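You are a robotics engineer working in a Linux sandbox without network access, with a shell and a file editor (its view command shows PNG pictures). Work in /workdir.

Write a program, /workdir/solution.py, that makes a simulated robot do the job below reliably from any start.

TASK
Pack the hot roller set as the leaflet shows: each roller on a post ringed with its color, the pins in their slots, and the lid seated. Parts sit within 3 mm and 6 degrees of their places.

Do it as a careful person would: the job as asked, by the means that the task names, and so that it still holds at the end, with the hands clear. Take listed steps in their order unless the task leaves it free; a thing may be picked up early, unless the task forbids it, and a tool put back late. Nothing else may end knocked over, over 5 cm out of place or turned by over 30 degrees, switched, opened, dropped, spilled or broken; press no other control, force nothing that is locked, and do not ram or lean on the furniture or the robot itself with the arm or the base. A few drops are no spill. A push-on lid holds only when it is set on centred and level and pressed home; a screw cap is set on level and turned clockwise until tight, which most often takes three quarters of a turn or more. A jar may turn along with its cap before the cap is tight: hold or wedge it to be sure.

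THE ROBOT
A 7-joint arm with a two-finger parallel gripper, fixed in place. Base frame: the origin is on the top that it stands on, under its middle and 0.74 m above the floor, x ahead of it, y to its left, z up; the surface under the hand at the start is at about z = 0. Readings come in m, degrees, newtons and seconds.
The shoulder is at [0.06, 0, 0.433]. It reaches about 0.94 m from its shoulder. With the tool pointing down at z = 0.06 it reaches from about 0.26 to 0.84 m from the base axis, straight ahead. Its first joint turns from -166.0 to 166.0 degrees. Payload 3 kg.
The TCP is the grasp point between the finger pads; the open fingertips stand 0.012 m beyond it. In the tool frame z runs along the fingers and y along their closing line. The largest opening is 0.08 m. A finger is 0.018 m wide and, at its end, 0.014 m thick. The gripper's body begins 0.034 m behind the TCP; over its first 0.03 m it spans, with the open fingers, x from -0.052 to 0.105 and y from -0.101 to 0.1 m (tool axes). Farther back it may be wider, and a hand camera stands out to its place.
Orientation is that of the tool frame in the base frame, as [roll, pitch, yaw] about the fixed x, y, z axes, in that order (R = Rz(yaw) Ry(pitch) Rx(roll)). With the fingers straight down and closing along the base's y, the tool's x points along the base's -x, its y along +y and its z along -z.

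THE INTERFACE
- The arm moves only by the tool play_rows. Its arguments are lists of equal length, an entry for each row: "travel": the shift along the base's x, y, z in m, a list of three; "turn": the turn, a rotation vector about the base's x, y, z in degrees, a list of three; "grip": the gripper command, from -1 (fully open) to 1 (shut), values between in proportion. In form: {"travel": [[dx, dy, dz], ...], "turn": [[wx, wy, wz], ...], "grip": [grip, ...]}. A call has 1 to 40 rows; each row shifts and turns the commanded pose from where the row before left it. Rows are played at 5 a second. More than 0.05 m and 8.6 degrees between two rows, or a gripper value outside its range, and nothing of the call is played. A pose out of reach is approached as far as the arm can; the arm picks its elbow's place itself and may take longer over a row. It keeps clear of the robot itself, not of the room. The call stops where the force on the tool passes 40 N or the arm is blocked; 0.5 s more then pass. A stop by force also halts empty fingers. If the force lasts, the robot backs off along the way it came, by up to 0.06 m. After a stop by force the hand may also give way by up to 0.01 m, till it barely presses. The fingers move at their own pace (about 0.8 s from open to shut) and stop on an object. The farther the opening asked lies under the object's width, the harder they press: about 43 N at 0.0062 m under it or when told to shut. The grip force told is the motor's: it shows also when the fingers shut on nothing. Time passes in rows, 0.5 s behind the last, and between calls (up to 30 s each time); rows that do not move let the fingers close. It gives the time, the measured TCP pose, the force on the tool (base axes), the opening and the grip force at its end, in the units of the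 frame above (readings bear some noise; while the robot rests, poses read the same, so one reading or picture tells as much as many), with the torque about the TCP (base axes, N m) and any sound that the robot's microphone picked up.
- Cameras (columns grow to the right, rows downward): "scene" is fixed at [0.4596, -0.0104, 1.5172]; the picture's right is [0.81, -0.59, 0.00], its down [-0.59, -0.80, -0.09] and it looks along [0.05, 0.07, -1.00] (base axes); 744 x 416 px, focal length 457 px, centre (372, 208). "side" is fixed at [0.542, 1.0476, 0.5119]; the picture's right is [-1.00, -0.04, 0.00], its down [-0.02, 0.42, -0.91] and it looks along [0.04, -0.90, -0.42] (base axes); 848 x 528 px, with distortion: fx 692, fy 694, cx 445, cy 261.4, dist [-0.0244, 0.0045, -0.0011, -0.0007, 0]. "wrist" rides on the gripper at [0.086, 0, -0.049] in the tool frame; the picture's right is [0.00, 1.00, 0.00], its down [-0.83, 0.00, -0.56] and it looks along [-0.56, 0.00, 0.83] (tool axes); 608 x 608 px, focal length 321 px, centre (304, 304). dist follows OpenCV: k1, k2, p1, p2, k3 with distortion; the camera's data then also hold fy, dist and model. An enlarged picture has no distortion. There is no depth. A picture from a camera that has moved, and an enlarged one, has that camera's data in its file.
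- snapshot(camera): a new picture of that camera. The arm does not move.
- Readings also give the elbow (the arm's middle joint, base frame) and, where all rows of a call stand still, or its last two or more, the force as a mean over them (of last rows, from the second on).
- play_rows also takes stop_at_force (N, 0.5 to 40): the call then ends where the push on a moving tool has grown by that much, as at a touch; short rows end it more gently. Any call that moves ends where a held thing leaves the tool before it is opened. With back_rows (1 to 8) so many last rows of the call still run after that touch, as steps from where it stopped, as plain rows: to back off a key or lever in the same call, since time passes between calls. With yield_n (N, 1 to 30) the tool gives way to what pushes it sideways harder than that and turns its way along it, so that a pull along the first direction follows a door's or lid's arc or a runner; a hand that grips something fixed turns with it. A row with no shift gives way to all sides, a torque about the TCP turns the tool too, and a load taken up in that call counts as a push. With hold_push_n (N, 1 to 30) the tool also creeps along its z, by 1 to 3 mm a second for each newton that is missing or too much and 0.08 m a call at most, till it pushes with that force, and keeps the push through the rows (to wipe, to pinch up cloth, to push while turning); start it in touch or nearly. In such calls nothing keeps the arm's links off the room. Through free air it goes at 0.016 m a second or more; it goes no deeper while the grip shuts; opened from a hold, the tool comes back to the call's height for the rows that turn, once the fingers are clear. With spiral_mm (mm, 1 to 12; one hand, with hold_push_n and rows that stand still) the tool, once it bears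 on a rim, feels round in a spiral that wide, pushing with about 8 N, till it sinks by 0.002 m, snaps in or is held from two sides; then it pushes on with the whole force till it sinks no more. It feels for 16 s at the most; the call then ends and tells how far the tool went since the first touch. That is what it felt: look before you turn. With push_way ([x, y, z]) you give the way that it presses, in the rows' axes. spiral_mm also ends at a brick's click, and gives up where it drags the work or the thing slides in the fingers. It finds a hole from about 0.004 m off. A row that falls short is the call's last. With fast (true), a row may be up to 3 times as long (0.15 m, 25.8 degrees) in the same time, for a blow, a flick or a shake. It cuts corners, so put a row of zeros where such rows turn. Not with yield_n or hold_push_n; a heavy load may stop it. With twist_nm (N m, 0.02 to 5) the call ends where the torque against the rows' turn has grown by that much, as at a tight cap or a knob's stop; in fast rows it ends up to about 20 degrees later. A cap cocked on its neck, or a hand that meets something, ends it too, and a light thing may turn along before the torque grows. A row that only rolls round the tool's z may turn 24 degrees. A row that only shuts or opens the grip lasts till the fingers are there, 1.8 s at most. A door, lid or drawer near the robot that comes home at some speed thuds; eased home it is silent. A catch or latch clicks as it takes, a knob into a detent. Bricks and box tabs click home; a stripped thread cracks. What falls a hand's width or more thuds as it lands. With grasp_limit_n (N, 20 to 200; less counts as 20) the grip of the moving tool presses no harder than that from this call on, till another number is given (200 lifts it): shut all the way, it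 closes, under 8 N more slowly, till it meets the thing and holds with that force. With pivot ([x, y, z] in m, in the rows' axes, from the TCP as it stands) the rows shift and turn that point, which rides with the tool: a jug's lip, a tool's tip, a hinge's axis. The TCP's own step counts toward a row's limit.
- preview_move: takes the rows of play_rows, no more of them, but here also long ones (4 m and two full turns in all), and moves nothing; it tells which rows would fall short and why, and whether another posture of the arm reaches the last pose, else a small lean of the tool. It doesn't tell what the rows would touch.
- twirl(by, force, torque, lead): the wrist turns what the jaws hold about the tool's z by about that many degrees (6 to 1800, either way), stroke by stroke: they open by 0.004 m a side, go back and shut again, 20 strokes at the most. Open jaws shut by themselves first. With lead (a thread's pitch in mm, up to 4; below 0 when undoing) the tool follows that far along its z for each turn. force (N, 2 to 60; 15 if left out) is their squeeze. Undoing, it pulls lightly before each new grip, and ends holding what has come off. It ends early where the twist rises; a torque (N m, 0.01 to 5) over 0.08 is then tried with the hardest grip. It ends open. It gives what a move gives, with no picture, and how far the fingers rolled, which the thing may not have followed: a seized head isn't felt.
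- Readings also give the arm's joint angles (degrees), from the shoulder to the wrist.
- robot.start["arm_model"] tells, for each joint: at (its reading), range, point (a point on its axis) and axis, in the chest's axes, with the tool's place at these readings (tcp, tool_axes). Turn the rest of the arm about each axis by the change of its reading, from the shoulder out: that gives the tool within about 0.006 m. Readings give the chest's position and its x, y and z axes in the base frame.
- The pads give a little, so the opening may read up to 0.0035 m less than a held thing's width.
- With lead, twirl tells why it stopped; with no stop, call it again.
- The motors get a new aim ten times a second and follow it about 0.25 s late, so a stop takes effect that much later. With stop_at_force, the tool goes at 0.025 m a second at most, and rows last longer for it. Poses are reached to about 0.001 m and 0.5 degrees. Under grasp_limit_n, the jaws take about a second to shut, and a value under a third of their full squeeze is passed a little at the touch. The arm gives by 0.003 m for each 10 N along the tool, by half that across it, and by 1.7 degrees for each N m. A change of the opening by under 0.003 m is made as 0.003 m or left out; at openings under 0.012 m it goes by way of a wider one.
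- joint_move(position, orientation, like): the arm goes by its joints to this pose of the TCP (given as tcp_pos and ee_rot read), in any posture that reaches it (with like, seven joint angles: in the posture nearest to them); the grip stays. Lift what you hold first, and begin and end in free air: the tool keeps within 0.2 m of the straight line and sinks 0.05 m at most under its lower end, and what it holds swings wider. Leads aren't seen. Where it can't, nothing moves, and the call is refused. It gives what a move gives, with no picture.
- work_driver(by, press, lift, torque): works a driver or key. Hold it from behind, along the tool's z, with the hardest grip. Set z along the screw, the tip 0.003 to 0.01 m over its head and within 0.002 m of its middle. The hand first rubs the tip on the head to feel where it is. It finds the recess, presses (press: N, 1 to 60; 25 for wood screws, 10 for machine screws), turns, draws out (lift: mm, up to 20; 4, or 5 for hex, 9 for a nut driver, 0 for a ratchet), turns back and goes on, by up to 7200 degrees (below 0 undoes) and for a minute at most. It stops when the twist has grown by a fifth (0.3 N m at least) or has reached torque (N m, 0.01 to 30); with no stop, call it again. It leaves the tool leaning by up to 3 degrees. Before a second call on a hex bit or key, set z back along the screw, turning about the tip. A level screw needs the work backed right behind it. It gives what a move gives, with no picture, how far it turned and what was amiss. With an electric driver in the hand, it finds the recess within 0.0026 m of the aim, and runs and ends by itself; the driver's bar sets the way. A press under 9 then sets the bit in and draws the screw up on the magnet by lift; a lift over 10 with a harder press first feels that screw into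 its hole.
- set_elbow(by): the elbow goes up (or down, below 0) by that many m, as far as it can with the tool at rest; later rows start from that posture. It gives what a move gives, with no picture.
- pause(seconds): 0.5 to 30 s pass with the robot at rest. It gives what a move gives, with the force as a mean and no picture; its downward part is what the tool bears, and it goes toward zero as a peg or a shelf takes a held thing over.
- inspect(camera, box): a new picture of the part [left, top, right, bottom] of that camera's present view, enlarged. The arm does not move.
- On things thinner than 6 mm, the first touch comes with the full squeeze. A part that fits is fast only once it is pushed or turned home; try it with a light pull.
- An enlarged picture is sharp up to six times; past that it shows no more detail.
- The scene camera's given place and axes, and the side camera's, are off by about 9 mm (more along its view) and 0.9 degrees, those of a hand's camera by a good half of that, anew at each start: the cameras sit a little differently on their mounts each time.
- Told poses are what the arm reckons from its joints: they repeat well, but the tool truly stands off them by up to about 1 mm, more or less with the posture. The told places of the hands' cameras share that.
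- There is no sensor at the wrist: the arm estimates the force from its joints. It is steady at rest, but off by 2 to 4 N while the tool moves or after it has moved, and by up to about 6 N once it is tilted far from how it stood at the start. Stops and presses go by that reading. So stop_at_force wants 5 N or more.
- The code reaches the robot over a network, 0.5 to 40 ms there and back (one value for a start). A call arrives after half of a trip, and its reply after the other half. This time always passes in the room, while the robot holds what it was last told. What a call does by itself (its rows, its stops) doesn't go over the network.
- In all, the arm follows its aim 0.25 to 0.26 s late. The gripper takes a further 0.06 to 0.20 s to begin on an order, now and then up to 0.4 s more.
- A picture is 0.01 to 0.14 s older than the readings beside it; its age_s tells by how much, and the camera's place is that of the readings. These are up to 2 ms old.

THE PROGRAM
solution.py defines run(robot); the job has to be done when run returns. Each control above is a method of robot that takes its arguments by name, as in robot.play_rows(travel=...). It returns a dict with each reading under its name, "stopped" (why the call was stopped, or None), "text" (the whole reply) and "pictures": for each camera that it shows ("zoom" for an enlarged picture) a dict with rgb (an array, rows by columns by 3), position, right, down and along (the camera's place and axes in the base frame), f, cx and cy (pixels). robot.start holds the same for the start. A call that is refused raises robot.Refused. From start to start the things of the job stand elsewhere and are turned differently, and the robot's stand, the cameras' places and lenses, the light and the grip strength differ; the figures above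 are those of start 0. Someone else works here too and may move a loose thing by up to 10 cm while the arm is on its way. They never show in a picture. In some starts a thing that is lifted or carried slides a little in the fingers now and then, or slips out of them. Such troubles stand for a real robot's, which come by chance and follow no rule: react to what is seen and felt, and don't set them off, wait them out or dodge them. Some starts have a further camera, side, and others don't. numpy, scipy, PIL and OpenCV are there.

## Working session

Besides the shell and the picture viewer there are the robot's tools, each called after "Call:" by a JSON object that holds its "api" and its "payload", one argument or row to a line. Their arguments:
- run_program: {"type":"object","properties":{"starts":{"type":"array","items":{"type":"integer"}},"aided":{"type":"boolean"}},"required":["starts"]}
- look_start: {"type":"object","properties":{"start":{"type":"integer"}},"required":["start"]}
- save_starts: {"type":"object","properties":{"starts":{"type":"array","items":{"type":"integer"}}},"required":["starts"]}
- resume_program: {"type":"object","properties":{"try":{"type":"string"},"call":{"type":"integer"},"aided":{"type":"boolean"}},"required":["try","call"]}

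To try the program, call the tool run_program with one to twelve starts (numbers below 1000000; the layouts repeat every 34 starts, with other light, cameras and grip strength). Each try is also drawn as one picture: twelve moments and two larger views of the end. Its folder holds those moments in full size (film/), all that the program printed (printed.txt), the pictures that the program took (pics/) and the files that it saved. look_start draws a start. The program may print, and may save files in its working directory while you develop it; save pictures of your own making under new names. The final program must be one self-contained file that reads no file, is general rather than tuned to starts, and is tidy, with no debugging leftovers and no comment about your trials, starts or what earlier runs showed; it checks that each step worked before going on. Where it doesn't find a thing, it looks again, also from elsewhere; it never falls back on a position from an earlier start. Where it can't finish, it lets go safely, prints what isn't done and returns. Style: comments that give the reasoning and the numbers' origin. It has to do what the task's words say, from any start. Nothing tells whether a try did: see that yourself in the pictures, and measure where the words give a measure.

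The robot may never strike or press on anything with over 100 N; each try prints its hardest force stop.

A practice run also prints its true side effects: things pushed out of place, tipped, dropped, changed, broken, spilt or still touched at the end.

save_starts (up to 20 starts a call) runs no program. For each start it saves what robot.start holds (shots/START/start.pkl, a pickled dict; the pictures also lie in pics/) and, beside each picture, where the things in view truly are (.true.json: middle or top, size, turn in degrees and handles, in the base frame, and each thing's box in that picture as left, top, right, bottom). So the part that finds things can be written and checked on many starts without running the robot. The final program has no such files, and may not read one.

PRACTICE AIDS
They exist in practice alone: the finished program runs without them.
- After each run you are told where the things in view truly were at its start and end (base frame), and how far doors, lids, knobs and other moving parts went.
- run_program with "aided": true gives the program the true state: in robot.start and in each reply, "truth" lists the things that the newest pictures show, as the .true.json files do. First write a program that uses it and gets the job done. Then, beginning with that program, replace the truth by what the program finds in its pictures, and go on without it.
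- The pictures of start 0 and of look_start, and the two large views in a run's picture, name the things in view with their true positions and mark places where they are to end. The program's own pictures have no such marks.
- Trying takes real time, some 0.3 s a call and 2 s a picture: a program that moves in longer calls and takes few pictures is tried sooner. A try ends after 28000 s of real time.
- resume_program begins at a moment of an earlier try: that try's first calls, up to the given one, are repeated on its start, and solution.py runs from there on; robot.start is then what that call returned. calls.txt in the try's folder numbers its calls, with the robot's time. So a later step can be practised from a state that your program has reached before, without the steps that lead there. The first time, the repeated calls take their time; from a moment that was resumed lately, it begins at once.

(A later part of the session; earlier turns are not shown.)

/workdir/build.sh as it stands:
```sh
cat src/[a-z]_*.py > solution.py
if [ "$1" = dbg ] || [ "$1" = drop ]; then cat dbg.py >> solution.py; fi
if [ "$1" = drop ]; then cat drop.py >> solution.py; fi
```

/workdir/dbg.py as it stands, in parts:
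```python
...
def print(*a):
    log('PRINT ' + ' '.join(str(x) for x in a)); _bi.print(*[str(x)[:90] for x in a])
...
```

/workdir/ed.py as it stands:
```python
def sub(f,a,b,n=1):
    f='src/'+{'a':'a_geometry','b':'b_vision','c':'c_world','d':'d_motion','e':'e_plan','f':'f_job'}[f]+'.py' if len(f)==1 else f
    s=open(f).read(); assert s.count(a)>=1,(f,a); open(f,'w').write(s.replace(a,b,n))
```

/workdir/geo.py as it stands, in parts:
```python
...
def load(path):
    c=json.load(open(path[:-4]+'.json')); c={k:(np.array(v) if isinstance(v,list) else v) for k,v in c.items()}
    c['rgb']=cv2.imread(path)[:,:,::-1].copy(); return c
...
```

```bash
cd /workdir && cat src/f_job.py
```

```text
# ---------------------------------------------------------------------------------------------
# The job

# Radius and first bearing of the rounds of pictures; each shows the table from other places.
SWEEPS = ((0.31, 90), (0.36, 105), (0.42, 90))
# Shifts along and across the pads with which a part is lowered in turn, until it goes in. Posts
# and slots take a part from 2.5 mm off.
FEELING = ((0, 0), (0.002, 0), (-0.002, 0), (0, 0.002), (0, -0.002), (0.004, 0), (-0.004, 0))
PATIENCE = 24            # steps in a row that may pass without another part packed


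def name(kind):
    return f'{kind} roller' if kind in ROLLER_RADIUS else kind


class Job:
    def __init__(self, robot):
        self.robot, self.arm, self.camera, self.world = robot, Arm(robot), Camera(), World()
        self.planner = Planner(self.world, self.arm)
        self.sweeps = itertools.cycle(SWEEPS)
        self.surveyed = False
        self.stuck = False                   # the last step failed without the hand having moved
        self.kind = None                     # the leaflet's step in hand
        self.carried = None                  # the plan, while its part is in the fingers
        self.doubt = None                    # a kind of part and a place, to be looked at first

    # -- moving and looking

    @property
    def bulk(self):
        return Bulk(self.arm.gap, self.carried)

    def route(self, goal):
        ways = routes(self.arm.hand, goal, self.bulk, self.world.obstacles())
        return next((path for path in itertools.islice(ways, 8) if self.arm.can_follow(path)), None)

    def travel(self, goal, path=None):
        path = path or self.route(goal)
        if path is None:
            raise Setback('there is no free way for the arm')
        stopped = self.arm.follow(path)
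        self.check_hold(stopped)
        self.arm.wary |= bool(stopped)
        if stopped or np.linalg.norm(self.arm.hand[:3, 3] - goal[:3, 3]) > 0.005:
            raise Setback('the arm did not arrive')
        self.arm.raise_elbow()

    def straighten(self):
        """A move by the joints swings wide, so it is begun above the leaflet's top if it can be."""
        bearing = float(polar(self.arm.hand[:3, 3])[1])
        self.planner.verdicts.clear()
        try:
            self.travel(perch(bearing))
        except Setback:
            self.arm.move(self.bulk.lifted(self.arm.hand, LEAFLET_HEIGHT + 0.1), TOUCH)
        with contextlib.suppress(self.robot.Refused):
            self.arm.untwist(bearing)

    def go_over(self, point, height, turn=None, past=0.025):
        """Takes the camera above a point, as near to this height and wrist turn as there is room.

        The camera looks down just behind the TCP, which therefore goes a little past the point.
        """
        turn = wrist_turn(self.arm.hand) if turn is None else turn
        radius, bearing = polar(point)
        bulk, obstacles = self.bulk, self.world.obstacles()

        def suits(hand):
            # The camera sees from straight down the hand to the fingertips, 50 degrees further on.
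            ahead, aside, below = (local(hand, point) - CAMERA) * (1, 1, -1)
            return (0 < ahead < 1.1 * below and abs(aside) < 0.6 * below
                    and bulk.clearance(hand, obstacles) > 0.02)

        changes = itertools.product(range(-90, 181, 30), (0, 0.06, 0.12),
                                    (0, -0.08, -0.16, 0.05, 0.1, 0.15), (0, 25))
        changes = sorted(changes, key=lambda change: np.abs(
            np.subtract(change, (turn, 0, 0, 0)) / (30, 0.06, 0.06, 12)).sum())
        hands = (pose(cartesian(radius + outward, bearing, height + rise), bearing + option, tilt)
                 @ pose((past, 0, 0)) for option, rise, outward, tilt in changes)
        for hand in itertools.islice(filter(suits, hands), 16):
            path = self.route(hand)
            if path is not None:
                return self.travel(hand, path)
        raise Setback('there is no place to look from')

    def picture(self):
        load = self.carried and apply(self.carried.held, body(self.carried.kind))
        picture = self.robot.snapshot(camera='wrist')['pictures']['wrist']
        return View(self.camera, picture, self.arm.hand, self.arm.gap, load)

    def look(self):
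        view = self.picture()
        self.world.update(view)
        return view

    def sweep(self):
        """Pictures all round, from above the leaflet's top; each shows what the last one hid."""
        radius, end = next(self.sweeps)
        bearings = range(-end, end + 1, 30)
        for bearing in bearings[::-1] if polar(self.arm.hand[:3, 3])[1] > 0 else bearings:
            self.travel(pose(cartesian(radius, bearing, 0.38), bearing, 8))
            if self.arm.gap < MAX_GAP - 0.005:
                self.arm.set_gap(MAX_GAP)
            yield self.picture()

    # -- getting to know the table

    def survey(self):
        world = self.world
        self.arm.move(self.bulk.lifted(self.arm.hand, LEAFLET_HEIGHT + 0.1))
        views = list(self.sweep())
        self.camera.mount = np.zeros(6)
        # The white fingers give a first balance, a rough one while the mount's error is unknown.
        fingers = lattice([-0.005], np.array([-1, 1]) * (MAX_GAP / 2 + 0.018),
                          np.linspace(0.012, 0.022, 20))
        self.camera.balance(views, [apply(view.hand, fingers) for view in views])
        for view in views:
            view.develop()
        world.heater = find_heater(views, world.filled)
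        world.leaflet = None if world.heater is None else find_leaflet(views, world.heater)
        if world.leaflet is None:
            raise Setback('the heater or the leaflet is not to be seen')
        self.calibrate()
        for view in views:
            view.develop()
        better = find_leaflet(views, world.heater)
        world.leaflet = world.leaflet if better is None else better
        for view in views:
            world.update(view)
        self.planner.table = list(zip(views, table_likeness(views, world.heater)))
        self.surveyed = True
        for kind in KINDS:                   # a part that wasn't seen might be run into
            if world.missing(kind) > 0:
                self.seek(kind, None)

    def calibrate(self):
        """A mount that is off makes the heater seem to move as the hand turns round it."""
        world, views = self.world, []
        for turn, along, height in ((-90, 0.05, 0.24), (0, -0.05, 0.2),
                                    (90, 0.05, 0.2), (180, -0.05, 0.24)):
            self.go_over(apply(world.heater, (along, 0, 0)), height, turn)
            views.append(self.picture())
        # The mount's error and that of the heater's first place add up to 25 mm, or 40 pixels.
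        world.heater, share = fit(views, heater_shape(world.filled), world.heater, ON_TABLE,
                                  reaches=(40, 30, 22, 14, 10, 7, 5, 3, 2, 2), calibrate=True)
        if share < 0.75:
            raise Setback('the pictures of the heater do not agree')
        # The pin block, between its slots, is a white that lies in the same light as the parts.
        block = apply(world.heater, lattice(np.linspace(0.104, 0.123, 5),
                                            np.linspace(-0.036, 0.036, 4), [PIN_BLOCK[2][1]]))
        self.camera.balance(views, [block[view.shows(block)] for view in views])

    def find_heater_again(self):
        world = self.world
        for turn in (0, 90, -90):
            self.go_over(world.heater[:3, 3], 0.36, turn)
            view = self.picture()
            if world.measure_heater([view]):
                return
            guess = find_heater([view], world.filled)
            if guess is not None and world.measure_heater([view], guess):
                return
        raise Setback('the heater is not where it was')

    def search(self, near):
        """Pictures of ever more of the table: round a place, if one is given, then all over."""
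        for height, turn in ((0.2, None), (0.28, 120), (0.28, 0)) if near is not None else ():
            self.go_over(near, height, turn)
            yield self.picture()
        yield from self.sweep()

    def seek(self, kind, near):
        """Looks for a part until one is found, or none is missing."""
        world, examined = self.world, []
        wanted = max(world.missing(kind) - 1, 0)
        for view in self.search(near):
            world.update(view)
            for hint in world.hints(view, kind)[:2]:
                if (world.missing(kind) > wanted
                        and sum(np.linalg.norm(hint - old) < 0.04 for old in examined) < 2):
                    examined.append(hint)
                    with contextlib.suppress(Setback):
                        self.examine(kind, hint)
            if world.missing(kind) <= wanted:
                return
        raise Setback(f'a {name(kind)} is not to be seen')

    def examine(self, kind, point):
        """Measures a part in any attitude, in slanting views from four sides."""
        world, missing, views = self.world, self.world.missing(kind), []
        turns = (-90, 0, 90, 180)
        for turn in turns if wrist_turn(self.arm.hand) < 45 else turns[::-1]:
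            self.go_over(point, 0.3 if kind == 'lid' else 0.2, turn, past=-0.05)
            views.append(self.look())
            if world.missing(kind) < missing:                # it simply stands there
                return
        if apart(pose(point), world.heater) < 0.25:          # the part may have struck it
            world.measure_heater(views)
            # Or it is home. From one side, a bare post's tip can pass for a roller's dot.
            for seat in world.open_seats(kind):
                if sum(world.is_seated(views[:count], seat) for count in (1, 2, 3, 4)) > 2:
                    return world.filled.add(seat)
        evidence = [world.evidence(view, kind) for view in views]
        frame = locate(views, evidence, kind, point, world.heater)
        if frame is not None:
            world.adopt(kind, frame)

    def verify(self, seats):
        """Looks, from here and then from other sides, until each seat is seen to hold its part."""
        world, views = self.world, []
        for turn in (None, 0, 90, 180):
            point = np.mean([world.seat(seat)[:3, 3] for seat in seats], axis=0)
            if turn is not None:             # a slanting view shows a part that sits too high
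                self.go_over(point, 0.3 if len(SEATS) - 1 in seats else 0.22, turn, past=-0.05)
            views.append(self.look())
            world.measure_heater(views[-2:])
            seats = [seat for seat in seats if not world.is_seated(views, seat)]
            if not seats:
                return
        world.filled -= set(seats)
        kind = SEATS[seats[0]][0]
        self.doubt = kind, point
        raise Setback(f'a {name(kind)} is not seated')

    # -- one part

    def mistrust(self, part):
        """Has a part's place looked at again; one that is askew has to be measured anew."""
        self.doubt = part.kind, middle(part.kind, part.frame)
        if part.askew and part in self.world.loose:
            self.world.loose.remove(part)

    def approach(self, plan):
        """Brings the open hand over the part and measures it anew; False if the plan is void."""
        world, old = self.world, plan.part
        self.arm.set_gap(plan.grasp.view_gap)
        stood = world.slot(old) if old in world.racked() else old.frame
        self.travel(backed_off(plan.pick, HOVER))
        view = self.look()
        if old.askew:                        # it has just been measured, and from four sides
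            return old in world.loose
        seen = [part for part in world.parts(old.kind) if part.seen_in is view]
        part = min(seen, key=lambda part: apart(part.frame, old.frame), default=None)
        if old in world.loose:
            world.loose.remove(old)
        if part is None or apart(part.frame, old.frame) > 0.01:
            self.planner.mishaps.append(plan.pick)           # it may show better from elsewhere
            if world.missing(old.kind) > 0:
                self.mistrust(old)
            return False
        racked = world.racked()
        stands = world.slot(part) if part in racked else part.frame
        stands = min((stands @ turn for turn in symmetries(part.kind)),
                     key=lambda frame: turned(frame, stood))
        pick = stands @ np.linalg.inv(stood) @ plan.pick
        room = Bulk(plan.grasp.approach_gap).clearance(pick, world.obstacles(
            but=racked if part in racked else [part]))
        if turned(stands, stood) > 8 or room < 0:
            return False
        if plan.draws_rack:
            plan.place = pick @ np.linalg.inv(plan.pick) @ plan.place
        plan.part, plan.pick = part, pick
        return True

    def lower_round(self, plan):
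        """Takes the open fingers down round the part; False if they come to bear on something."""
        arm, bulk, obstacles = self.arm, Bulk(plan.grasp.approach_gap), self.world.obstacles()
        # Two pins that lean together leave just a finger's thickness between them.
        entry = max((straddling(plan.pick, plan.part) @ pose((0, y, 0))
                     for y in sorted(np.linspace(-0.0035, 0.0035, 15), key=abs)),
                    key=lambda hand: round(bulk.distance(hand, obstacles), 4))
        height = HOVER - 0.01
        for y in (0, 0.0015, -0.0015):
            goal = entry @ pose((0, y, 0))
            arm.move(backed_off(goal, height))
            arm.creep(goal)
            height = arm.hand[2, 3] - goal[2, 3]
            if height < 0.003:
                if apart(goal, plan.pick) > 0.001:
                    arm.creep(plan.pick)
                return True
            height += 0.008
            arm.move(backed_off(goal, height))
        return False

    def tip_away(self, plan):
        """Tips a pin away from one that it leans against, with the fingertips on its head."""
        arm, pin = self.arm, plan.part
        for other in self.world.racked():
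            # Upright, the heads are 30 mm apart; a finger needs 21 mm, and some to spare.
            if other is not pin and apart(other.frame, pin.frame) < 0.026:
                side = -np.sign(local(straddling(plan.pick, pin), middle('pin', other.frame))[1])
                over = straddling(plan.pick, pin) @ pose((0, 0.003 * side, 0))
                arm.set_gap(0)
                arm.move(raised(over, 0.022))
                arm.creep(over)
                # The arm gives by 1.5 mm under 5 N, which is enough to drag the head along.
                arm.creep(raised(arm.hand, -0.0015) @ pose((0, 0.01 * side, 0)), 2 * TOUCH)
                return

    def grip(self, plan):
        arm, part = self.arm, plan.part
        arm.set_gap(plan.grasp.approach_gap)
        if self.lower_round(plan):
            arm.set_gap(0)
            if abs(arm.gap - plan.grasp.width) < 0.004:      # the pads give by up to 0.0035
                return
            arm.set_gap(max(arm.gap + 0.006, plan.grasp.approach_gap))
        elif part in self.world.racked():
            self.tip_away(plan)
        arm.move(backed_off(arm.hand, plan.pick[2, 3] + HOVER - arm.hand[2, 3]), TOUCH)
        self.mistrust(part)
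        if apart(plan.pick, self.world.heater) < 0.4:        # it may have been put in the way
            self.find_heater_again()
        raise Setback(f'the fingers did not get hold of the {name(part.kind)}')

    def check_hold(self, stopped=None):
        """Makes sure that the carried part, if any, is still between the fingers."""
        if self.carried is None:
            return
        if stopped:                          # the fingers may not have closed on nothing yet
            self.arm.set_gap(0)
        if self.arm.gap < 0.002:
            kind, self.carried = self.carried.kind, None
            self.doubt = kind, self.arm.hand[:3, 3]
            self.arm.wait(3)                 # for it to come to rest
            raise Setback(f'the {name(kind)} slipped out of the fingers')

    def draw_rack(self, plan):
        """Slides the rack along by the pin that is in the fingers."""
        arm, world = self.arm, self.world
        self.planner.drawn_from.append(world.rack)
        # Off the slot's floor the pin doesn't press the rack onto the table. The 30 rows start
        # and end softly, or the other pins would be shaken against each other.
        start, way = raised(plan.pick, 0.004), (plan.place - plan.pick)[:3, 3]
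        lead = angles(plan.place @ np.linalg.inv(plan.pick))[0]
        arm.move(start)
        arm.follow([pose(way * share) @ swivelled(start, lead * share)
                    for share in np.sin(np.linspace(0, np.pi / 2, 30)) ** 2], 2 * TOUCH)
        arm.move(raised(arm.hand, -0.003))
        shift = pose(np.append((arm.hand - plan.pick)[:2, 3], 0))
        world.rack = shift @ world.rack
        for pin in world.racked():
            pin.frame, pin.distance = shift @ pin.frame, np.inf
        arm.set_gap(plan.grasp.release_gap)
        arm.move(backed_off(arm.hand, HOVER))
        self.doubt = 'pin', world.rack[:3, 3]

    def rake(self, plan):
        """Drags a pin along under the shut fingertips, which hold it better than the table does."""
        arm = self.arm
        arm.set_gap(0)
        self.travel(raised(plan.pick, HOVER))
        if arm.twisted:
            raise Setback('the wrist is too twisted to press with')
        arm.creep(raised(plan.pick, -0.008), row=0.0015)
        if arm.hand[2, 3] < plan.pick[2, 3] + 0.005:         # higher up it is on something else
            arm.drag((plan.place - plan.pick)[:3, 3])
            plan.part.frame = pose(np.append((arm.hand - plan.pick)[:2, 3], 0)) @ plan.part.frame
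        self.planner.mishaps.append(plan.pick)               # in case that the pin stayed behind
        self.mistrust(plan.part)
        arm.move(raised(arm.hand, HOVER), TOUCH)

    def lift(self, plan):
        self.world.loose.remove(plan.part)
        self.carried = plan
        # Slowly at first, so that the part slides off whatever it touches.
        self.check_hold(self.arm.move(raised(plan.pick, 0.03), TOUCH))
        self.check_hold(self.arm.move(raised(plan.pick, HOVER)))

    def aim(self, plan):
        """Looks at the part's place from straight above it; gives the hand's goal."""
        world, goal = self.world, plan.place
        if plan.seat is None:
            self.travel(self.bulk.lifted(goal, HOVER))
            self.look()
            if self.bulk.distance(goal, world.obstacles()) < 0:
                raise Setback('the place is not free')
            return goal
        over_heater = np.linalg.inv(world.heater) @ goal
        self.travel(self.bulk.lifted(goal, CRUISE))
        if not world.measure_heater([self.picture()]):
            self.find_heater_again()
        goal = plan.place = world.heater @ over_heater
        if apart(goal, self.arm.hand) > 0.01 or turned(goal, self.arm.hand) > 8:
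            self.travel(self.bulk.lifted(goal, CRUISE))
            world.measure_heater([self.picture()])
            goal = plan.place = world.heater @ over_heater
        if Bulk(plan.grasp.width).clearance(raised(goal, plan.drop), world.obstacles()) < -0.002:
            raise Setback('there is no room for the hand at the seat')
        return goal

    def put(self, plan):
        """Lowers the part under a force limit; where it meets an edge, tries again close by."""
        arm, kind = self.arm, plan.kind
        # It may have slid down in the fingers by 5 mm. A touch higher up than this is a miss.
        limit = 0.012
        if plan.seat is not None and kind != 'lid':
            limit = ENGAGEMENT[kind] - (0.005 if kind == 'pin' else 0.016)
        clings = False
        for x, y in FEELING:
            goal = self.aim(plan)
            goal = pose(apply(pose(yaw=angles(goal)[0]), (x, y, 0))) @ goal
            self.check_hold(arm.move(raised(goal, arm.hand[2, 3] - goal[2, 3] - 0.005)))
            # The arm gives by 3 mm under 10 N, which presses the lid home. The last 10 mm go in
            # short rows, for a soft touch.
            press = 0.003 if kind == 'lid' else 0.001
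            last = [raised(goal, plan.drop + z) for z in np.linspace(0.01, -press, 9)]
            self.check_hold(arm.follow(leg(arm.hand, last[0]) + last[1:], TOUCH))
            if arm.hand[2, 3] - goal[2, 3] >= limit:
                self.check_hold(arm.move(raised(arm.hand, 0.02)))
            elif self.let_go(clings):
                return
            else:
                clings = True
        raise Setback(f'the {name(kind)} does not go into its place')

    def let_go(self, clings=False):
        """Opens the fingers and backs off; False if the part comes along, and is gripped again."""
        arm, down, plan, self.carried = self.arm, self.arm.hand, self.carried, None
        arm.set_gap(plan.grasp.release_gap)
        # A part may cling to one pad. While its seat holds it, a lean of the hand peels it off.
        for tilt in (15, -15) if clings else ():
            if self.bulk.clearance(down @ pose(tilt=tilt), self.world.obstacles()) > 0:
                arm.move(down @ pose(tilt=tilt), TOUCH)
                arm.move(down, TOUCH)
        self.doubt = plan.kind, middle(plan.kind, down @ plan.held)
        arm.move(backed_off(arm.hand, HOVER + 0.01 - plan.drop))
        arm.set_gap(0)
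        if arm.gap > 0.002:
            print(f'Setback: the {name(plan.kind)} came up with the open fingers.')
            self.carried = plan
        return self.carried is None

    def put_back(self):
        """Sets the carried part down: aside, where it came from or, failing that, right here."""
        arm, pick, aside = self.arm, self.carried.pick, self.planner.aside(self.carried)
        if aside is not None:
            self.carried = aside
            with contextlib.suppress(Setback):
                return self.put(aside)
        if self.carried is not None:
            with contextlib.suppress(Setback):
                self.travel(raised(pick, HOVER))
        if self.carried is not None:
            arm.creep(raised(arm.hand, pick[2, 3] - arm.hand[2, 3]))
            self.let_go()

    def handle(self, plan):
        if plan.rakes:
            return self.rake(plan)
        if not self.approach(plan):
            return
        self.grip(plan)
        if plan.draws_rack:
            return self.draw_rack(plan)
        self.lift(plan)
        self.put(plan)
        if plan.seat is not None:
            self.world.filled.add(plan.seat)
            self.doubt, self.arm.wary, self.planner.mishaps = None, False, []
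            self.verify([plan.seat])

    # -- the whole of it

    def begin(self, kind):
        """What is due before a step of the leaflet."""
        world = self.world
        if kind == 'pin' and world.parts(kind):              # seen from afar, they can't be parted
            self.doubt = kind, np.mean([pin.frame[:3, 3] for pin in world.parts(kind)], axis=0)
        if kind == 'lid':                                    # nothing can be mended under it
            self.go_over(world.heater[:3, 3], 0.22, past=-0.05)
            self.verify(sorted(world.filled))
        self.kind = kind

    def step(self):
        """Does the next thing that the state of the table calls for."""
        world = self.world
        if self.carried is not None:
            return self.put_back()
        if self.arm.twisted or self.stuck:
            self.straighten()
        if not self.surveyed:
            return self.survey()
        kind = next(filter(world.open_seats, KINDS))
        if kind != self.kind:
            self.begin(kind)
        if self.doubt is not None or not world.parts(kind):
            doubt, self.doubt = self.doubt or (kind, None), None
            return self.seek(*doubt)
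        plan = self.planner.choose(kind)
        if plan is None:
            self.planner.mishaps.clear()
            self.mistrust(max(world.parts(kind), key=lambda part: (part.askew, part.distance)))
            raise Setback(f'no grip leaves room for the {name(kind)}')
        try:
            self.handle(plan)
        except Setback:
            self.planner.mishaps += [plan.pick, plan.place]
            raise

    def pack(self):
        most = idle = 0
        while len(self.world.filled) < len(SEATS) and idle < PATIENCE:
            before = self.arm.hand
            try:
                self.step()
                self.stuck = False
            except (Setback, self.robot.Refused) as trouble:
                print(f'Setback: {trouble}.')
                self.stuck = np.allclose(before, self.arm.hand, atol=0.002)
            except (ValueError, cv2.error) as trouble:       # the next pictures may serve better
                print(f'Setback: a measurement gave no result ({trouble}).')
            idle = 0 if len(self.world.filled) > most else idle + 1
            most = max(most, len(self.world.filled))

    def wind_up(self):
        """Leaves the hand empty and clear of everything, and says how far the job got."""
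        with contextlib.suppress(Setback, self.robot.Refused):
            if self.carried is not None:
                self.put_back()
            self.arm.move(self.bulk.lifted(self.arm.hand, CRUISE + HOVER), TOUCH)
        left = [f'{len(self.world.open_seats(kind))} x {name(kind)}'
                for kind in filter(self.world.open_seats, KINDS)]
        print(f'Not done; still to be packed: {", ".join(left)}.' if left
              else 'Done: all rollers and pins are packed and the lid is seated.')


def run(robot):
    job = Job(robot)
    try:
        job.pack()
    finally:
        job.wind_up()
```

```bash
cd /workdir && python3 - <<'E'
import json
for s in (0,5):
    d=json.load(open(f'shots/{s}/pics/000_scene.true.json'))
    L=d if isinstance(d,list) else d.get('things',d)
    for t in (L if isinstance(L,list) else L.items()):
        s_=json.dumps(t)
        if 'hold' in s_ or 'rack' in s_: print(s_[:400])
E
diff good_049.py solution.py | wc -l; ls src_v3; ls -d runs/* 2>/dev/null | tail -3; ls | head -80
```

```text
272
a_geometry.py
b_vision.py
c_world.py
d_motion.py
e_plan.py
f_job.py
runs/060_start216
runs/060_start217
runs/061_start216
ba.py
ba2.py
ba3.py
build.sh
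cand_047.py
cand_055.py
cand_058.py
cand_060.py
chk.py
dbg.py
drop.py
drop2.py
drop3.py
e1.py
e2.py
e3.py
e4.py
e5.py
e6.py
ed.py
exp1.py
geo.py
good_023.py
good_029.py
good_037.py
good_038.py
good_049.py
h213.py
kin.py
ld.py
leaf.pkl
lib0.py
mkres.py
mont.py
o1.txt
o2.txt
o3.txt
old_sol.py
pics
plantest.py
pt.sh
rep.py
runs
shots
solution.py
src
src_v1
src_v2
src_v3
start0
summ.py
t1.py
t10.py
t11.py
t12.py
t13.py
t14.py
t15.py
t16.py
t17.py
t18.py
t2.py
t20.py
t21.py
t22.py
t23.py
t24.py
t25.py
t26.py
t27.py
t28.py
t29.py
t3.py
t30.py
t31.py
t32.py
t33.py
t34.py
t35.py
```

```bash
cd /workdir && python3 - <<'E'
import json
for s in (0,):
    for cam in ('scene','side','wrist'):
        d=json.load(open(f'shots/{s}/pics/000_{cam}.true.json'))
        print(json.dumps(d)[:2500]); print()
E
cat t36.py | head -40
```

```text
{"time_s": 0.0, "things": [{"name": "roller heater", "centre": [0.527, 0.205, 0.046], "size": [0.31, 0.16, 0.092], "yaw": 138.0, "tilt": 0, "foot_top_z": [0.0, 0.092], "box": [301, 147, 399, 195]}, {"name": "jumbo roller", "centre": [0.533, -0.122, 0.031], "size": [0.04, 0.04, 0.062], "yaw": -173.0, "tilt": 0, "foot_top_z": [0.0, 0.062], "box": [403, 250, 417, 264]}, {"name": "jumbo roller", "centre": [0.678, -0.003, 0.031], "size": [0.04, 0.04, 0.062], "yaw": 80.0, "tilt": 0, "foot_top_z": [0.0, 0.062], "box": [417, 193, 432, 207]}, {"name": "jumbo roller", "centre": [0.577, -0.043, 0.031], "size": [0.04, 0.04, 0.062], "yaw": -25.0, "tilt": 0, "foot_top_z": [0.0, 0.062], "box": [401, 222, 414, 235]}, {"name": "jumbo roller", "centre": [0.393, -0.036, 0.031], "size": [0.04, 0.04, 0.062], "yaw": -174.0, "tilt": 0, "foot_top_z": [0.0, 0.062], "box": [352, 255, 365, 268]}, {"name": "large roller", "centre": [0.501, -0.294, 0.031], "size": [0.033, 0.033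, 0.062], "yaw": -152.0, "tilt": 0, "foot_top_z": [0.0, 0.062], "box": [428, 301, 441, 314]}, {"name": "large roller", "centre": [0.195, -0.226, 0.031], "size": [0.033, 0.033, 0.062], "yaw": 10.0, "tilt": 0, "foot_top_z": [0.0, 0.062], "box": [338, 340, 349, 355]}, {"name": "large roller", "centre": [0.23, -0.022, 0.031], "size": [0.033, 0.033, 0.062], "yaw": -23.0, "tilt": 0, "foot_top_z": [0.0, 0.062], "box": [308, 282, 321, 294]}, {"name": "small roller", "centre": [0.271, 0.096, 0.031], "size": [0.026, 0.026, 0.062], "yaw": 64.0, "tilt": 0, "foot_top_z": [0.0, 0.062], "box": [298, 246, 309, 255]}, {"name": "small roller", "centre": [0.37, -0.336, 0.031], "size": [0.026, 0.026, 0.062], "yaw": 129.0, "tilt": 0, "foot_top_z": [0.0, 0.062], "box": [404, 337, 414, 349]}, {"name": "roller pin", "centre": [0.66, 0.385, 0.035], "size": [0.023, 0.006, 0.062], "yaw": -160.0, "tilt": 3, "foot_top_z": [0.004, 0.066]}, {"name": "roller pin", "centre": [0.67, 0.357, 0.035], "size": [0.023, 0.006, 0.062], "yaw": -160.0, "tilt": 3, "foot_top_z": [0.004, 0.066]}, {"name": "roller pin", "centre": [0.68, 0.329, 0.035], "size": [0.023, 0.006, 0.062], "yaw": -160.0, "tilt": 3, "foot_top_z": [0.004, 0.066]}, {"name": "roller pin", "centre": [0.69, 0.304, 0.035], "size": [0.023, 0.006, 0.062], "yaw": -160.0, "tilt": 3, "foot_top_z": [0.004, 0.066]}, {"name": "roller pin", "centre": [0.7, 0.276, 0.035], "size": [0.023, 0.006, 0.062], "yaw": -160.0, "tilt": 3, "foot_top_z": [0.004, 0.066]}, {"name": "roller lid", "centre": [0.817, 0

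{"time_s": 0.0, "things": [{"name": "roller heater", "centre": [0.527, 0.205, 0.046], "size": [0.31, 0.16, 0.092], "yaw": 138.0, "tilt": 0, "foot_top_z": [0.0, 0.092], "box": [372, 248, 607, 402]}, {"name": "jumbo roller", "centre": [0.533, -0.122, 0.031], "size": [0.04, 0.04, 0.062], "yaw": -173.0, "tilt": 0, "foot_top_z": [0.0, 0.062], "box": [468, 210, 491, 249]}, {"name": "jumbo roller", "centre": [0.678, -0.003, 0.031], "size": [0.04, 0.04, 0.062], "yaw": 80.0, "tilt": 0, "foot_top_z": [0.0, 0.062], "box": [382, 233, 406, 276]}, {"name": "jumbo roller", "centre": [0.577, -0.043, 0.031], "size": [0.04, 0.04, 0.062], "yaw": -25.0, "tilt": 0, "foot_top_z": [0.0, 0.062], "box": [443, 225, 466, 267]}, {"name": "jumbo roller", "centre": [0.393, -0.036, 0.031], "size": [0.04, 0.04, 0.062], "yaw": -174.0, "tilt": 0, "foot_top_z": [0.0, 0.062], "box": [548, 230, 575, 272]}, {"name": "large roller", "centre": [0.501, -0.294, 0.031], "size": [0.033, 0.033, 0.062], "yaw": -152.0, "tilt": 0, "foot_top_z": [0.0, 0.062], "box": [487, 181, 504, 214]}, {"name": "large roller", "centre": [0.195, -0.226, 0.031], "size": [0.033, 0.033, 0.062], "yaw": 10.0, "tilt": 0, "foot_top_z": [0.0, 0.062], "box": [642, 196, 663, 231]}, {"name": "large roller", "centre": [0.23, -0.022, 0.031], "size": [0.033, 0.033, 0.062], "yaw": -23.0, "tilt": 0, "foot_top_z": [0.0, 0.062], "box": [648, 236, 671, 277]}, {"name": "small roller", "centre": [0.271, 0.096, 0.031], "size": [0.026, 0.026, 0.062], "yaw": 64.0, "tilt": 0, "foot_top_z": [0.0, 0.062], "box": [638, 266, 660, 309]}, {"name": "small roller", "centre": [0.37, -0.336, 0.031], "size": [0.026, 0.026, 0.062], "yaw": 129.0, "tilt": 0, "foot_top_z": [0.0, 0.062], "box": [550, 176, 564, 208]}, {"name": "roller pin", "centre": [0.66, 0.385, 0.035], "size":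 [0.023, 0.006, 0.062], "yaw": -160.0, "tilt": 3, "foot_top_z": [0.004, 0.066], "box": [361, 365, 382, 402]}, {"name": "roller pin", "centre": [0.67, 0.357, 0.035], "size": [0.023, 0.006, 0.062], "yaw": -160.0, "tilt": 3, "foot_top_z": [0.004, 0.066], "box": [356, 351, 377, 387]}, {"name": "roller pin", "centre": [0.68, 0.329, 0.035], "size": [0.023, 0.006, 0.062], "yaw": -160.0, "tilt": 3, "foot_top_z": [0.004, 0.066], "box": [351, 339, 372, 373]}, {"name": "roller pin", "centre": [0.69, 0.304, 0.035], "size": [0.023, 0.006, 0.062], "yaw": -160.0, "tilt": 3, "foot_top_z": [0.004, 0.066], "box": [348, 330, 367, 361]}, {"name": "roller pin", "centre": [0.7, 0.276, 0.035], "size": [0.023

{"time_s": 0.0, "things": [{"name": "roller heater", "centre": [0.527, 0.205, 0.046], "size": [0.31, 0.16, 0.092], "yaw": 138.0, "tilt": 0, "foot_top_z": [0.0, 0.092], "box": [284, 0, 597, 298]}, {"name": "jumbo roller", "centre": [0.533, -0.122, 0.031], "size": [0.04, 0.04, 0.062], "yaw": -173.0, "tilt": 0, "foot_top_z": [0.0, 0.062], "box": [100, 157, 161, 207]}, {"name": "jumbo roller", "centre": [0.678, -0.003, 0.031], "size": [0.04, 0.04, 0.062], "yaw": 80.0, "tilt": 0, "foot_top_z": [0.0, 0.062], "box": [234, 266, 268, 314]}, {"name": "jumbo roller", "centre": [0.577, -0.043, 0.031], "size": [0.04, 0.04, 0.062], "yaw": -25.0, "tilt": 0, "foot_top_z": [0.0, 0.062], "box": [185, 194, 231, 244]}, {"name": "jumbo roller", "centre": [0.393, -0.036, 0.031], "size": [0.04, 0.04, 0.062], "yaw": -174.0, "tilt": 0, "foot_top_z": [0.0, 0.062], "box": [143, 0, 212, 45]}, {"name": "large roller", "centre": [0.501, -0.294, 0.031], "size": [0.033, 0.033, 0.062], "yaw": -152.0, "tilt": 0, "foot_top_z": [0.0, 0.062]}, {"name": "large roller", "centre": [0.195, -0.226, 0.031], "size": [0.033, 0.033,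 0.062], "yaw": 10.0, "tilt": 0, "foot_top_z": [0.0, 0.062]}, {"name": "large roller", "centre": [0.23, -0.022, 0.031], "size": [0.033, 0.033, 0.062], "yaw": -23.0, "tilt": 0, "foot_top_z": [0.0, 0.062]}, {"name": "small roller", "centre": [0.271, 0.096, 0.031], "size": [0.026, 0.026, 0.062], "yaw": 64.0, "tilt": 0, "foot_top_z": [0.0, 0.062]}, {"name": "small roller", "centre": [0.37, -0.336, 0.031], "size": [0.026, 0.026, 0.062], "yaw": 129.0, "tilt": 0, "foot_top_z": [0.0, 0.062]}, {"name": "roller pin", "centre": [0.66, 0.385, 0.035], "size": [0.023, 0.006, 0.062], "yaw": -160.0, "tilt": 3, "foot_top_z": [0.004, 0.066], "box": [534, 263, 556, 294]}, {"name": "roller pin", "centre": [0.67, 0.357, 0.035], "size": [0.023, 0.006, 0.062], "yaw": -160.0, "tilt": 3, "foot_top_z": [0.004, 0.066], "box": [511, 270, 531, 301]}, {"name": "roller pin", "centre": [0.68, 0.329, 0.035], "size": [0.023, 0.006, 0.062], "yaw": -160.0, "tilt": 3, "foot_top_z": [0.004, 0.066], "box": [488, 277, 506, 308]}, {"name": "roller pin", "centre": [0.69, 0.304, 0.035], "size": [0.023, 0.006, 0.062], "yaw": -160.0, "tilt": 3, "foot_top_z": [0.004, 0.066], "box": [467, 283, 487, 313]}, {"name": "roller pin", "centre": [0.7, 0.276, 0.035], "size": [0.023, 0.006, 0.062], "yaw": -160.0, "tilt": 3, "foot_top_z": [0.004, 0.066], "box": [445, 290, 464, 320]}, {"name": "roller lid", "centre": [0.817, 0.433,

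import numpy as np, solution as S
# true end places as run_program reported them: heater x y yaw | 9 rollers x y | 5 pins x y yaw | lid x y yaw (mm)
D={194:"402 -3 -121|457 27 430 -20 485 74 401 -68 406 71 382 31 430 112 339 -41 360 -7|345 -101 59 301 -75 59 384 -125 60 324 -89 59 363 -112 59|402 -4 59",
195:"569 12 -135|592 -11 631 27 552 -50 670 66 592 84 559 50 625 117 528 19 499 -10|454 -33 -135 473 -52 -135 490 -69 -135 524 -103 -135 505 -84 -135|570 12 45",
196:"336 -56 41|274 -68 232 -103 356 4 314 -31 344 -95 309 -126 273 -156 408 -39 377 -66|389 56 41 422 18 41 452 -16 41 404 38 41 436 2 -139|335 -56 -139",
197:"295 427 -172|408 412 300 396 245 388 354 403 309 465 356 472 402 479 226 453 265 459|176 458 -172 179 436 -172 190 364 -172 183 412 -172 187 386 -172|296 428 -172",
198:"271 303 -94|299 246 303 300 306 355 311 411 244 420 238 325 241 372 235 281 232 240|262 191 -94 312 187 86 288 188 -94 217 194 -94 240 192 -94|272 303 -94",
199:"121 374 -3|13 412 123 406 68 408 178 403 53 343 6 344 99 339 144 337 185 335|231 320 177 233 346 177 234 367 177 236 392 177 237 418 177|122 374 177",
200:"372 96 116|343 82 319 133 366 33 390 -16 432 51 452 9 412 94 393 133 375 170|281 178 -64 365 219 -64 344 208 -64 322 198 -64 300 187 -64|371 97 116",
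201:"413 -15 -46|398 46 360 86 436 7 474 -33 310 42 342 9 374 -25 405 -57 433 -86|459 -129 -46 475 -112 -46 491 -96 -46 508 -80 -46 526 -64 134|414 -15 134",
202:"421 -106 80|390 -100 380 -154 370 -208 399 -46 436 -224 444 -178 452 -131 460 -88 467 -48|393 14 -100 416 10 -100 440 5 -100 464 1 -100 490 -4 -100|421 -106 -100",
203:"514 260 -33|439 347 532 286 577 256 485 316 400 292 439 267 478 241 515 217 549 194|610 199 147 622 219 147 595 177 -33 583 159 -33 634 238 147|514 260 -33",
204:"527 205 138|589 108 466 217 506 181 547 145 601 186 566 218 636 156 503 274 533 247|459 298 -41 475 317 -42 444 281 -42 428 263 -42 412 245 -42|527 205 138",
205:"173 376 -16|129 422 182 406 234 392 76 438 54 374 144 348 99 361 226 324 186 336|268 300 -16 275 323 -16 289 369 -16 282 346 -16 296 392 -16|172 377 -16"}
kinds=[k for k,_ in S.SEATS]
for n,s in D.items():
    h,r,p,l=[np.array(x.split(),float) for x in s.split('|')]
    pts=np.vstack([r.reshape(-1,2),p.reshape(-1,3)[:,:2],l[:2]])/1000
    best=None
    for dy in np.linspace(-.5,.5,11):      # the heater's turn is told to a whole degree
        H=S.pose((h[0]/1000,h[1]/1000,0),h[2]+dy); seats=np.array([S.apply(H,at)[:2] for _,at in S.SEATS])
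        M=np.linalg.norm(pts[:,None]-seats,axis=2)+9*np.not_equal.outer(kinds,kinds); e=M.min(1)*1000
        if best is None or (e[:9]**2).sum()<(best[0][:9]**2).sum(): best=e,len(set(M.argmin(1)))
    e,cnt=best; yaw=np.abs((np.append(p[2::3],l[2])-h[2]+90)%180-90).max()
    print(n,'seats used',cnt,'worst mm: rollers %.1f pins %.1f lid %.1f'%(e[:9].max(),e[9:14].max(),e[14]),'turn',yaw)
```

```bash
cd /workdir && python3 - <<'E'
import json
for s in (0,5,9):
    for cam in ('scene','side','wrist'):
        try: d=json.load(open(f'shots/{s}/pics/000_{cam}.true.json'))
        except Exception as e: continue
        for t in d['things']:
            if not t['name'].endswith(('roller','pin','heater','lid')): print(s,cam,t)
E
PYTHONPATH=/workdir python3 - <<'E'
from ed import sub
sub('a', "RACK = ((-0.02, 0.02), (-0.077, 0.077), (0.0, 0.03))", "RACK = ((-0.02, 0.02), (-0.077, 0.077), (0.0, 0.024))")
E
sh build.sh; grep -n "^RACK =" solution.py; time python3 t56.py
```

```text
35:RACK = ((-0.02, 0.02), (-0.077, 0.077), (0.0, 0.024))
060_start209 False 3 4 (array([ 0.651, -0.201,  0.029]), array([ 0.12,  0.99, -0.09])) (0.653, -0.201, 0.027)
060_start209 True 3 4 (array([ 0.651, -0.201,  0.029]), array([ 0.12,  0.99, -0.09])) (0.653, -0.201, 0.027)
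    None
    (12, array([32., 20.,  7.]), array([-0.333, -0.076,  0.057]))
060_start210 False 3 4 (array([0.155, 0.419, 0.003]), array([-0.,  1.,  0.])) (0.155, 0.419, 0.003)
060_start210 True 3 4 (array([0.155, 0.419, 0.003]), array([-0.,  1.,  0.])) (0.155, 0.419, 0.003)
    ('rake', array([-105.,    0.,    0.]), array([-0.203,  0.084,  0.   ]))
    ('rake', array([-90.,   0.,   0.]), array([-0.173,  0.1  ,  0.   ]))
060_start217 False 3 3 None (0.213, 0.569, 0.012)
060_start217 True 3 3 None (0.213, 0.569, 0.012)
060_start217 False 2 4 None (0.213, 0.569, 0.012)
060_start217 True 2 4 None (0.213, 0.569, 0.012)
real	1m29.548s
user	1m24.796s
sys	0m3.546s
```

```bash
cd /workdir && grep -n -A4 "only the fingertips' lowest corner" cand_060.py; PYTHONPATH=/workdir python3 - <<'E'
from ed import sub
sub('e', """            # On top of something, its lean is unsure: 2 mm higher up, they still get half of it.
            holds = [(0.054 - side * corner, z, 90 - 90 * side, 0.023)
                     for side in (-1, 1) for z in (low, low + 0.002)]
""", """            holds = [(0.054 - side * corner, low, 90 - 90 * side, 0.023) for side in (-1, 1)]
""")
E
sh build.sh; sed -i 's/, (.060_start210.*)):$/,):/' t56.py; grep -n "^for run" t56.py; time python3 t56.py; diff cand_060.py solution.py
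```

```text
1255:        if kind == 'pin':                    # only the fingertips' lowest corner reaches its head
1256-            corner = apply(pose(tilt=tilt), (0.009 * np.sign(tilt), 0, -0.012))[0]
1257-            holds = [(0.054 - side * corner, low, 90 - 90 * side, 0.023) for side in (-1, 1)]
1258-        else:                                # raised by 8 mm, the pads still reach past its axis
1259-            radius = ROLLER_RADIUS[kind]
6:for run, first, ks, gap, true in (('060_start209', 40, range(45, 49), 0.056, (0.653, -0.201, 0.027)),):
060_start209 False 3 4 (array([ 0.651, -0.201,  0.029]), array([ 0.12,  0.99, -0.09])) (0.653, -0.201, 0.027)
060_start209 True 3 4 (array([ 0.651, -0.201,  0.029]), array([ 0.12,  0.99, -0.09])) (0.653, -0.201, 0.027)
    None
    None
35c35
< RACK = ((-0.02, 0.02), (-0.077, 0.077), (0.0, 0.03))
---
> RACK = ((-0.02, 0.02), (-0.077, 0.077), (0.0, 0.024))
761a762,767
> def lined_up(a, b):
>     """Whether two poses fit one rack: up to two slots apart, with the 25 degrees of a far view."""
>     across, along, _ = np.abs(local(a, b[:3, 3]))
>     return along < 0.07 and across < 0.005 + 0.15 * along and abs(a[:3, 0] @ b[:3, 0]) > 0.9
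> 
> 
847c853
<                 or sum(apart(frame, other) < 0.07 for other in frames) > 1]
---
>                 or sum(lined_up(frame, other) for other in frames) > 1]
860,861c866,867
<         return any(apart(frame, pin.frame) < 0.015 for pin in self.racked()) or (
<             self.rack is not None and box_distance(RACK, local(self.rack, frame[None, :3, 3])) < 0)
---
>         return (any(apart(frame, pin.frame) < 0.015 for pin in self.racked())
>                 or (self.rack is not None and lined_up(self.rack, frame)))
1154a1161,1166
>     def creep(self, goal, force=TOUCH, row=0.002, **options):
>         """Goes straight toward what may be hard: a stop takes over a row, at 3 to 7 N a mm."""
>         back = (self.hand - goal)[:3, 3]
>         shares = np.linspace(1, 0, int(np.linalg.norm(back) / row) + 2)[1:]
>         return self.follow([pose(back * share) @ goal for share in shares], force, **options)
> 
1160,1162c1172
<         shares = np.linspace(0, 1, int(np.linalg.norm(way) / 0.001) + 2)
<         self.follow([pose(way * share) @ self.hand for share in shares], 1.5 * TOUCH,
<                     hold_push_n=5, push_way=[0, 0, -1])
---
>         self.creep(pose(way) @ self.hand, 1.5 * TOUCH, 0.001, hold_push_n=5, push_way=[0, 0, -1])
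1572,1573c1582,1584
<         def room(hand, _):
<             return min(shut.clearance(raised(hand, z), obstacles) for z in (0, HOVER))
---
>         def room(hand, _):                   # a leaning fingertip may catch an edge on the way down
>             heights = np.linspace(0, HOVER, 13)
>             return min(shut.clearance(raised(hand, z), obstacles) for z in heights)
1909c1920
<             arm.move(goal, TOUCH)
---
>             arm.creep(goal)
1913c1924
<                     arm.move(plan.pick, TOUCH)
---
>                     arm.creep(plan.pick)
1929c1940
<                 arm.move(over, TOUCH)
---
>                 arm.creep(over)
1931c1942
<                 arm.move(raised(arm.hand, -0.0015) @ pose((0, 0.01 * side, 0)), 2 * TOUCH)
---
>                 arm.creep(raised(arm.hand, -0.0015) @ pose((0, 0.01 * side, 0)), 2 * TOUCH)
1987,1988c1998,2000
<         arm.move(raised(plan.pick, 0.01), TOUCH)
<         arm.follow([raised(plan.pick, z) for z in np.linspace(0.01, -0.008, 13)], TOUCH)
---
>         if arm.twisted:
>             raise Setback('the wrist is too twisted to press with')
>         arm.creep(raised(plan.pick, -0.008), row=0.0015)
2078c2090
<             arm.move(raised(arm.hand, pick[2, 3] - arm.hand[2, 3]), TOUCH)
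---
>             arm.creep(raised(arm.hand, pick[2, 3] - arm.hand[2, 3]))
real	0m19.548s
user	0m17.933s
sys	0m1.471s
```

```bash
cd /workdir && PYTHONPATH=/workdir python3 - <<'E'
from ed import sub
sub('e', """            holds = [(0.054 - side * corner, low, 90 - 90 * side, 0.023) for side in (-1, 1)]
""", """            # On top of something, its lean is unsure: 2 mm higher up, they still get half of it.
            holds = [(0.054 - side * corner, z, 90 - 90 * side, 0.023)
                     for side in (-1, 1) for z in (low, low + 0.002)]
""")
sub('e', """    found = []
    for tilt in (0, 15, -25, 30, 45):
""", """    found, dearer = [], 2000 if kind == 'pin' else 600       # the lowest grip is the firmest
    for tilt in (0, 15, -25, 30, 45):
""")
sub('e', "abs(tilt) / 15 + 100 * abs(spot - 0.045) + 600 * (z - low), 0.012)", "abs(tilt) / 15 + 100 * abs(spot - 0.045) + dearer * (z - low), 0.012)")
E
sh build.sh; awk 'length>100' solution.py; python3 t56.py; cp solution.py cand_062.py; cat cand_062.py drop3.py > solution.py; python3 -c "import solution"
```

```text
060_start209 False 3 4 (array([ 0.651, -0.201,  0.029]), array([ 0.12,  0.99, -0.09])) (0.653, -0.201, 0.027)
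060_start209 True 3 4 (array([ 0.651, -0.201,  0.029]), array([ 0.12,  0.99, -0.09])) (0.653, -0.201, 0.027)
    None
    (12, array([32., 20.,  7.]), array([-0.333, -0.076,  0.057]))
```

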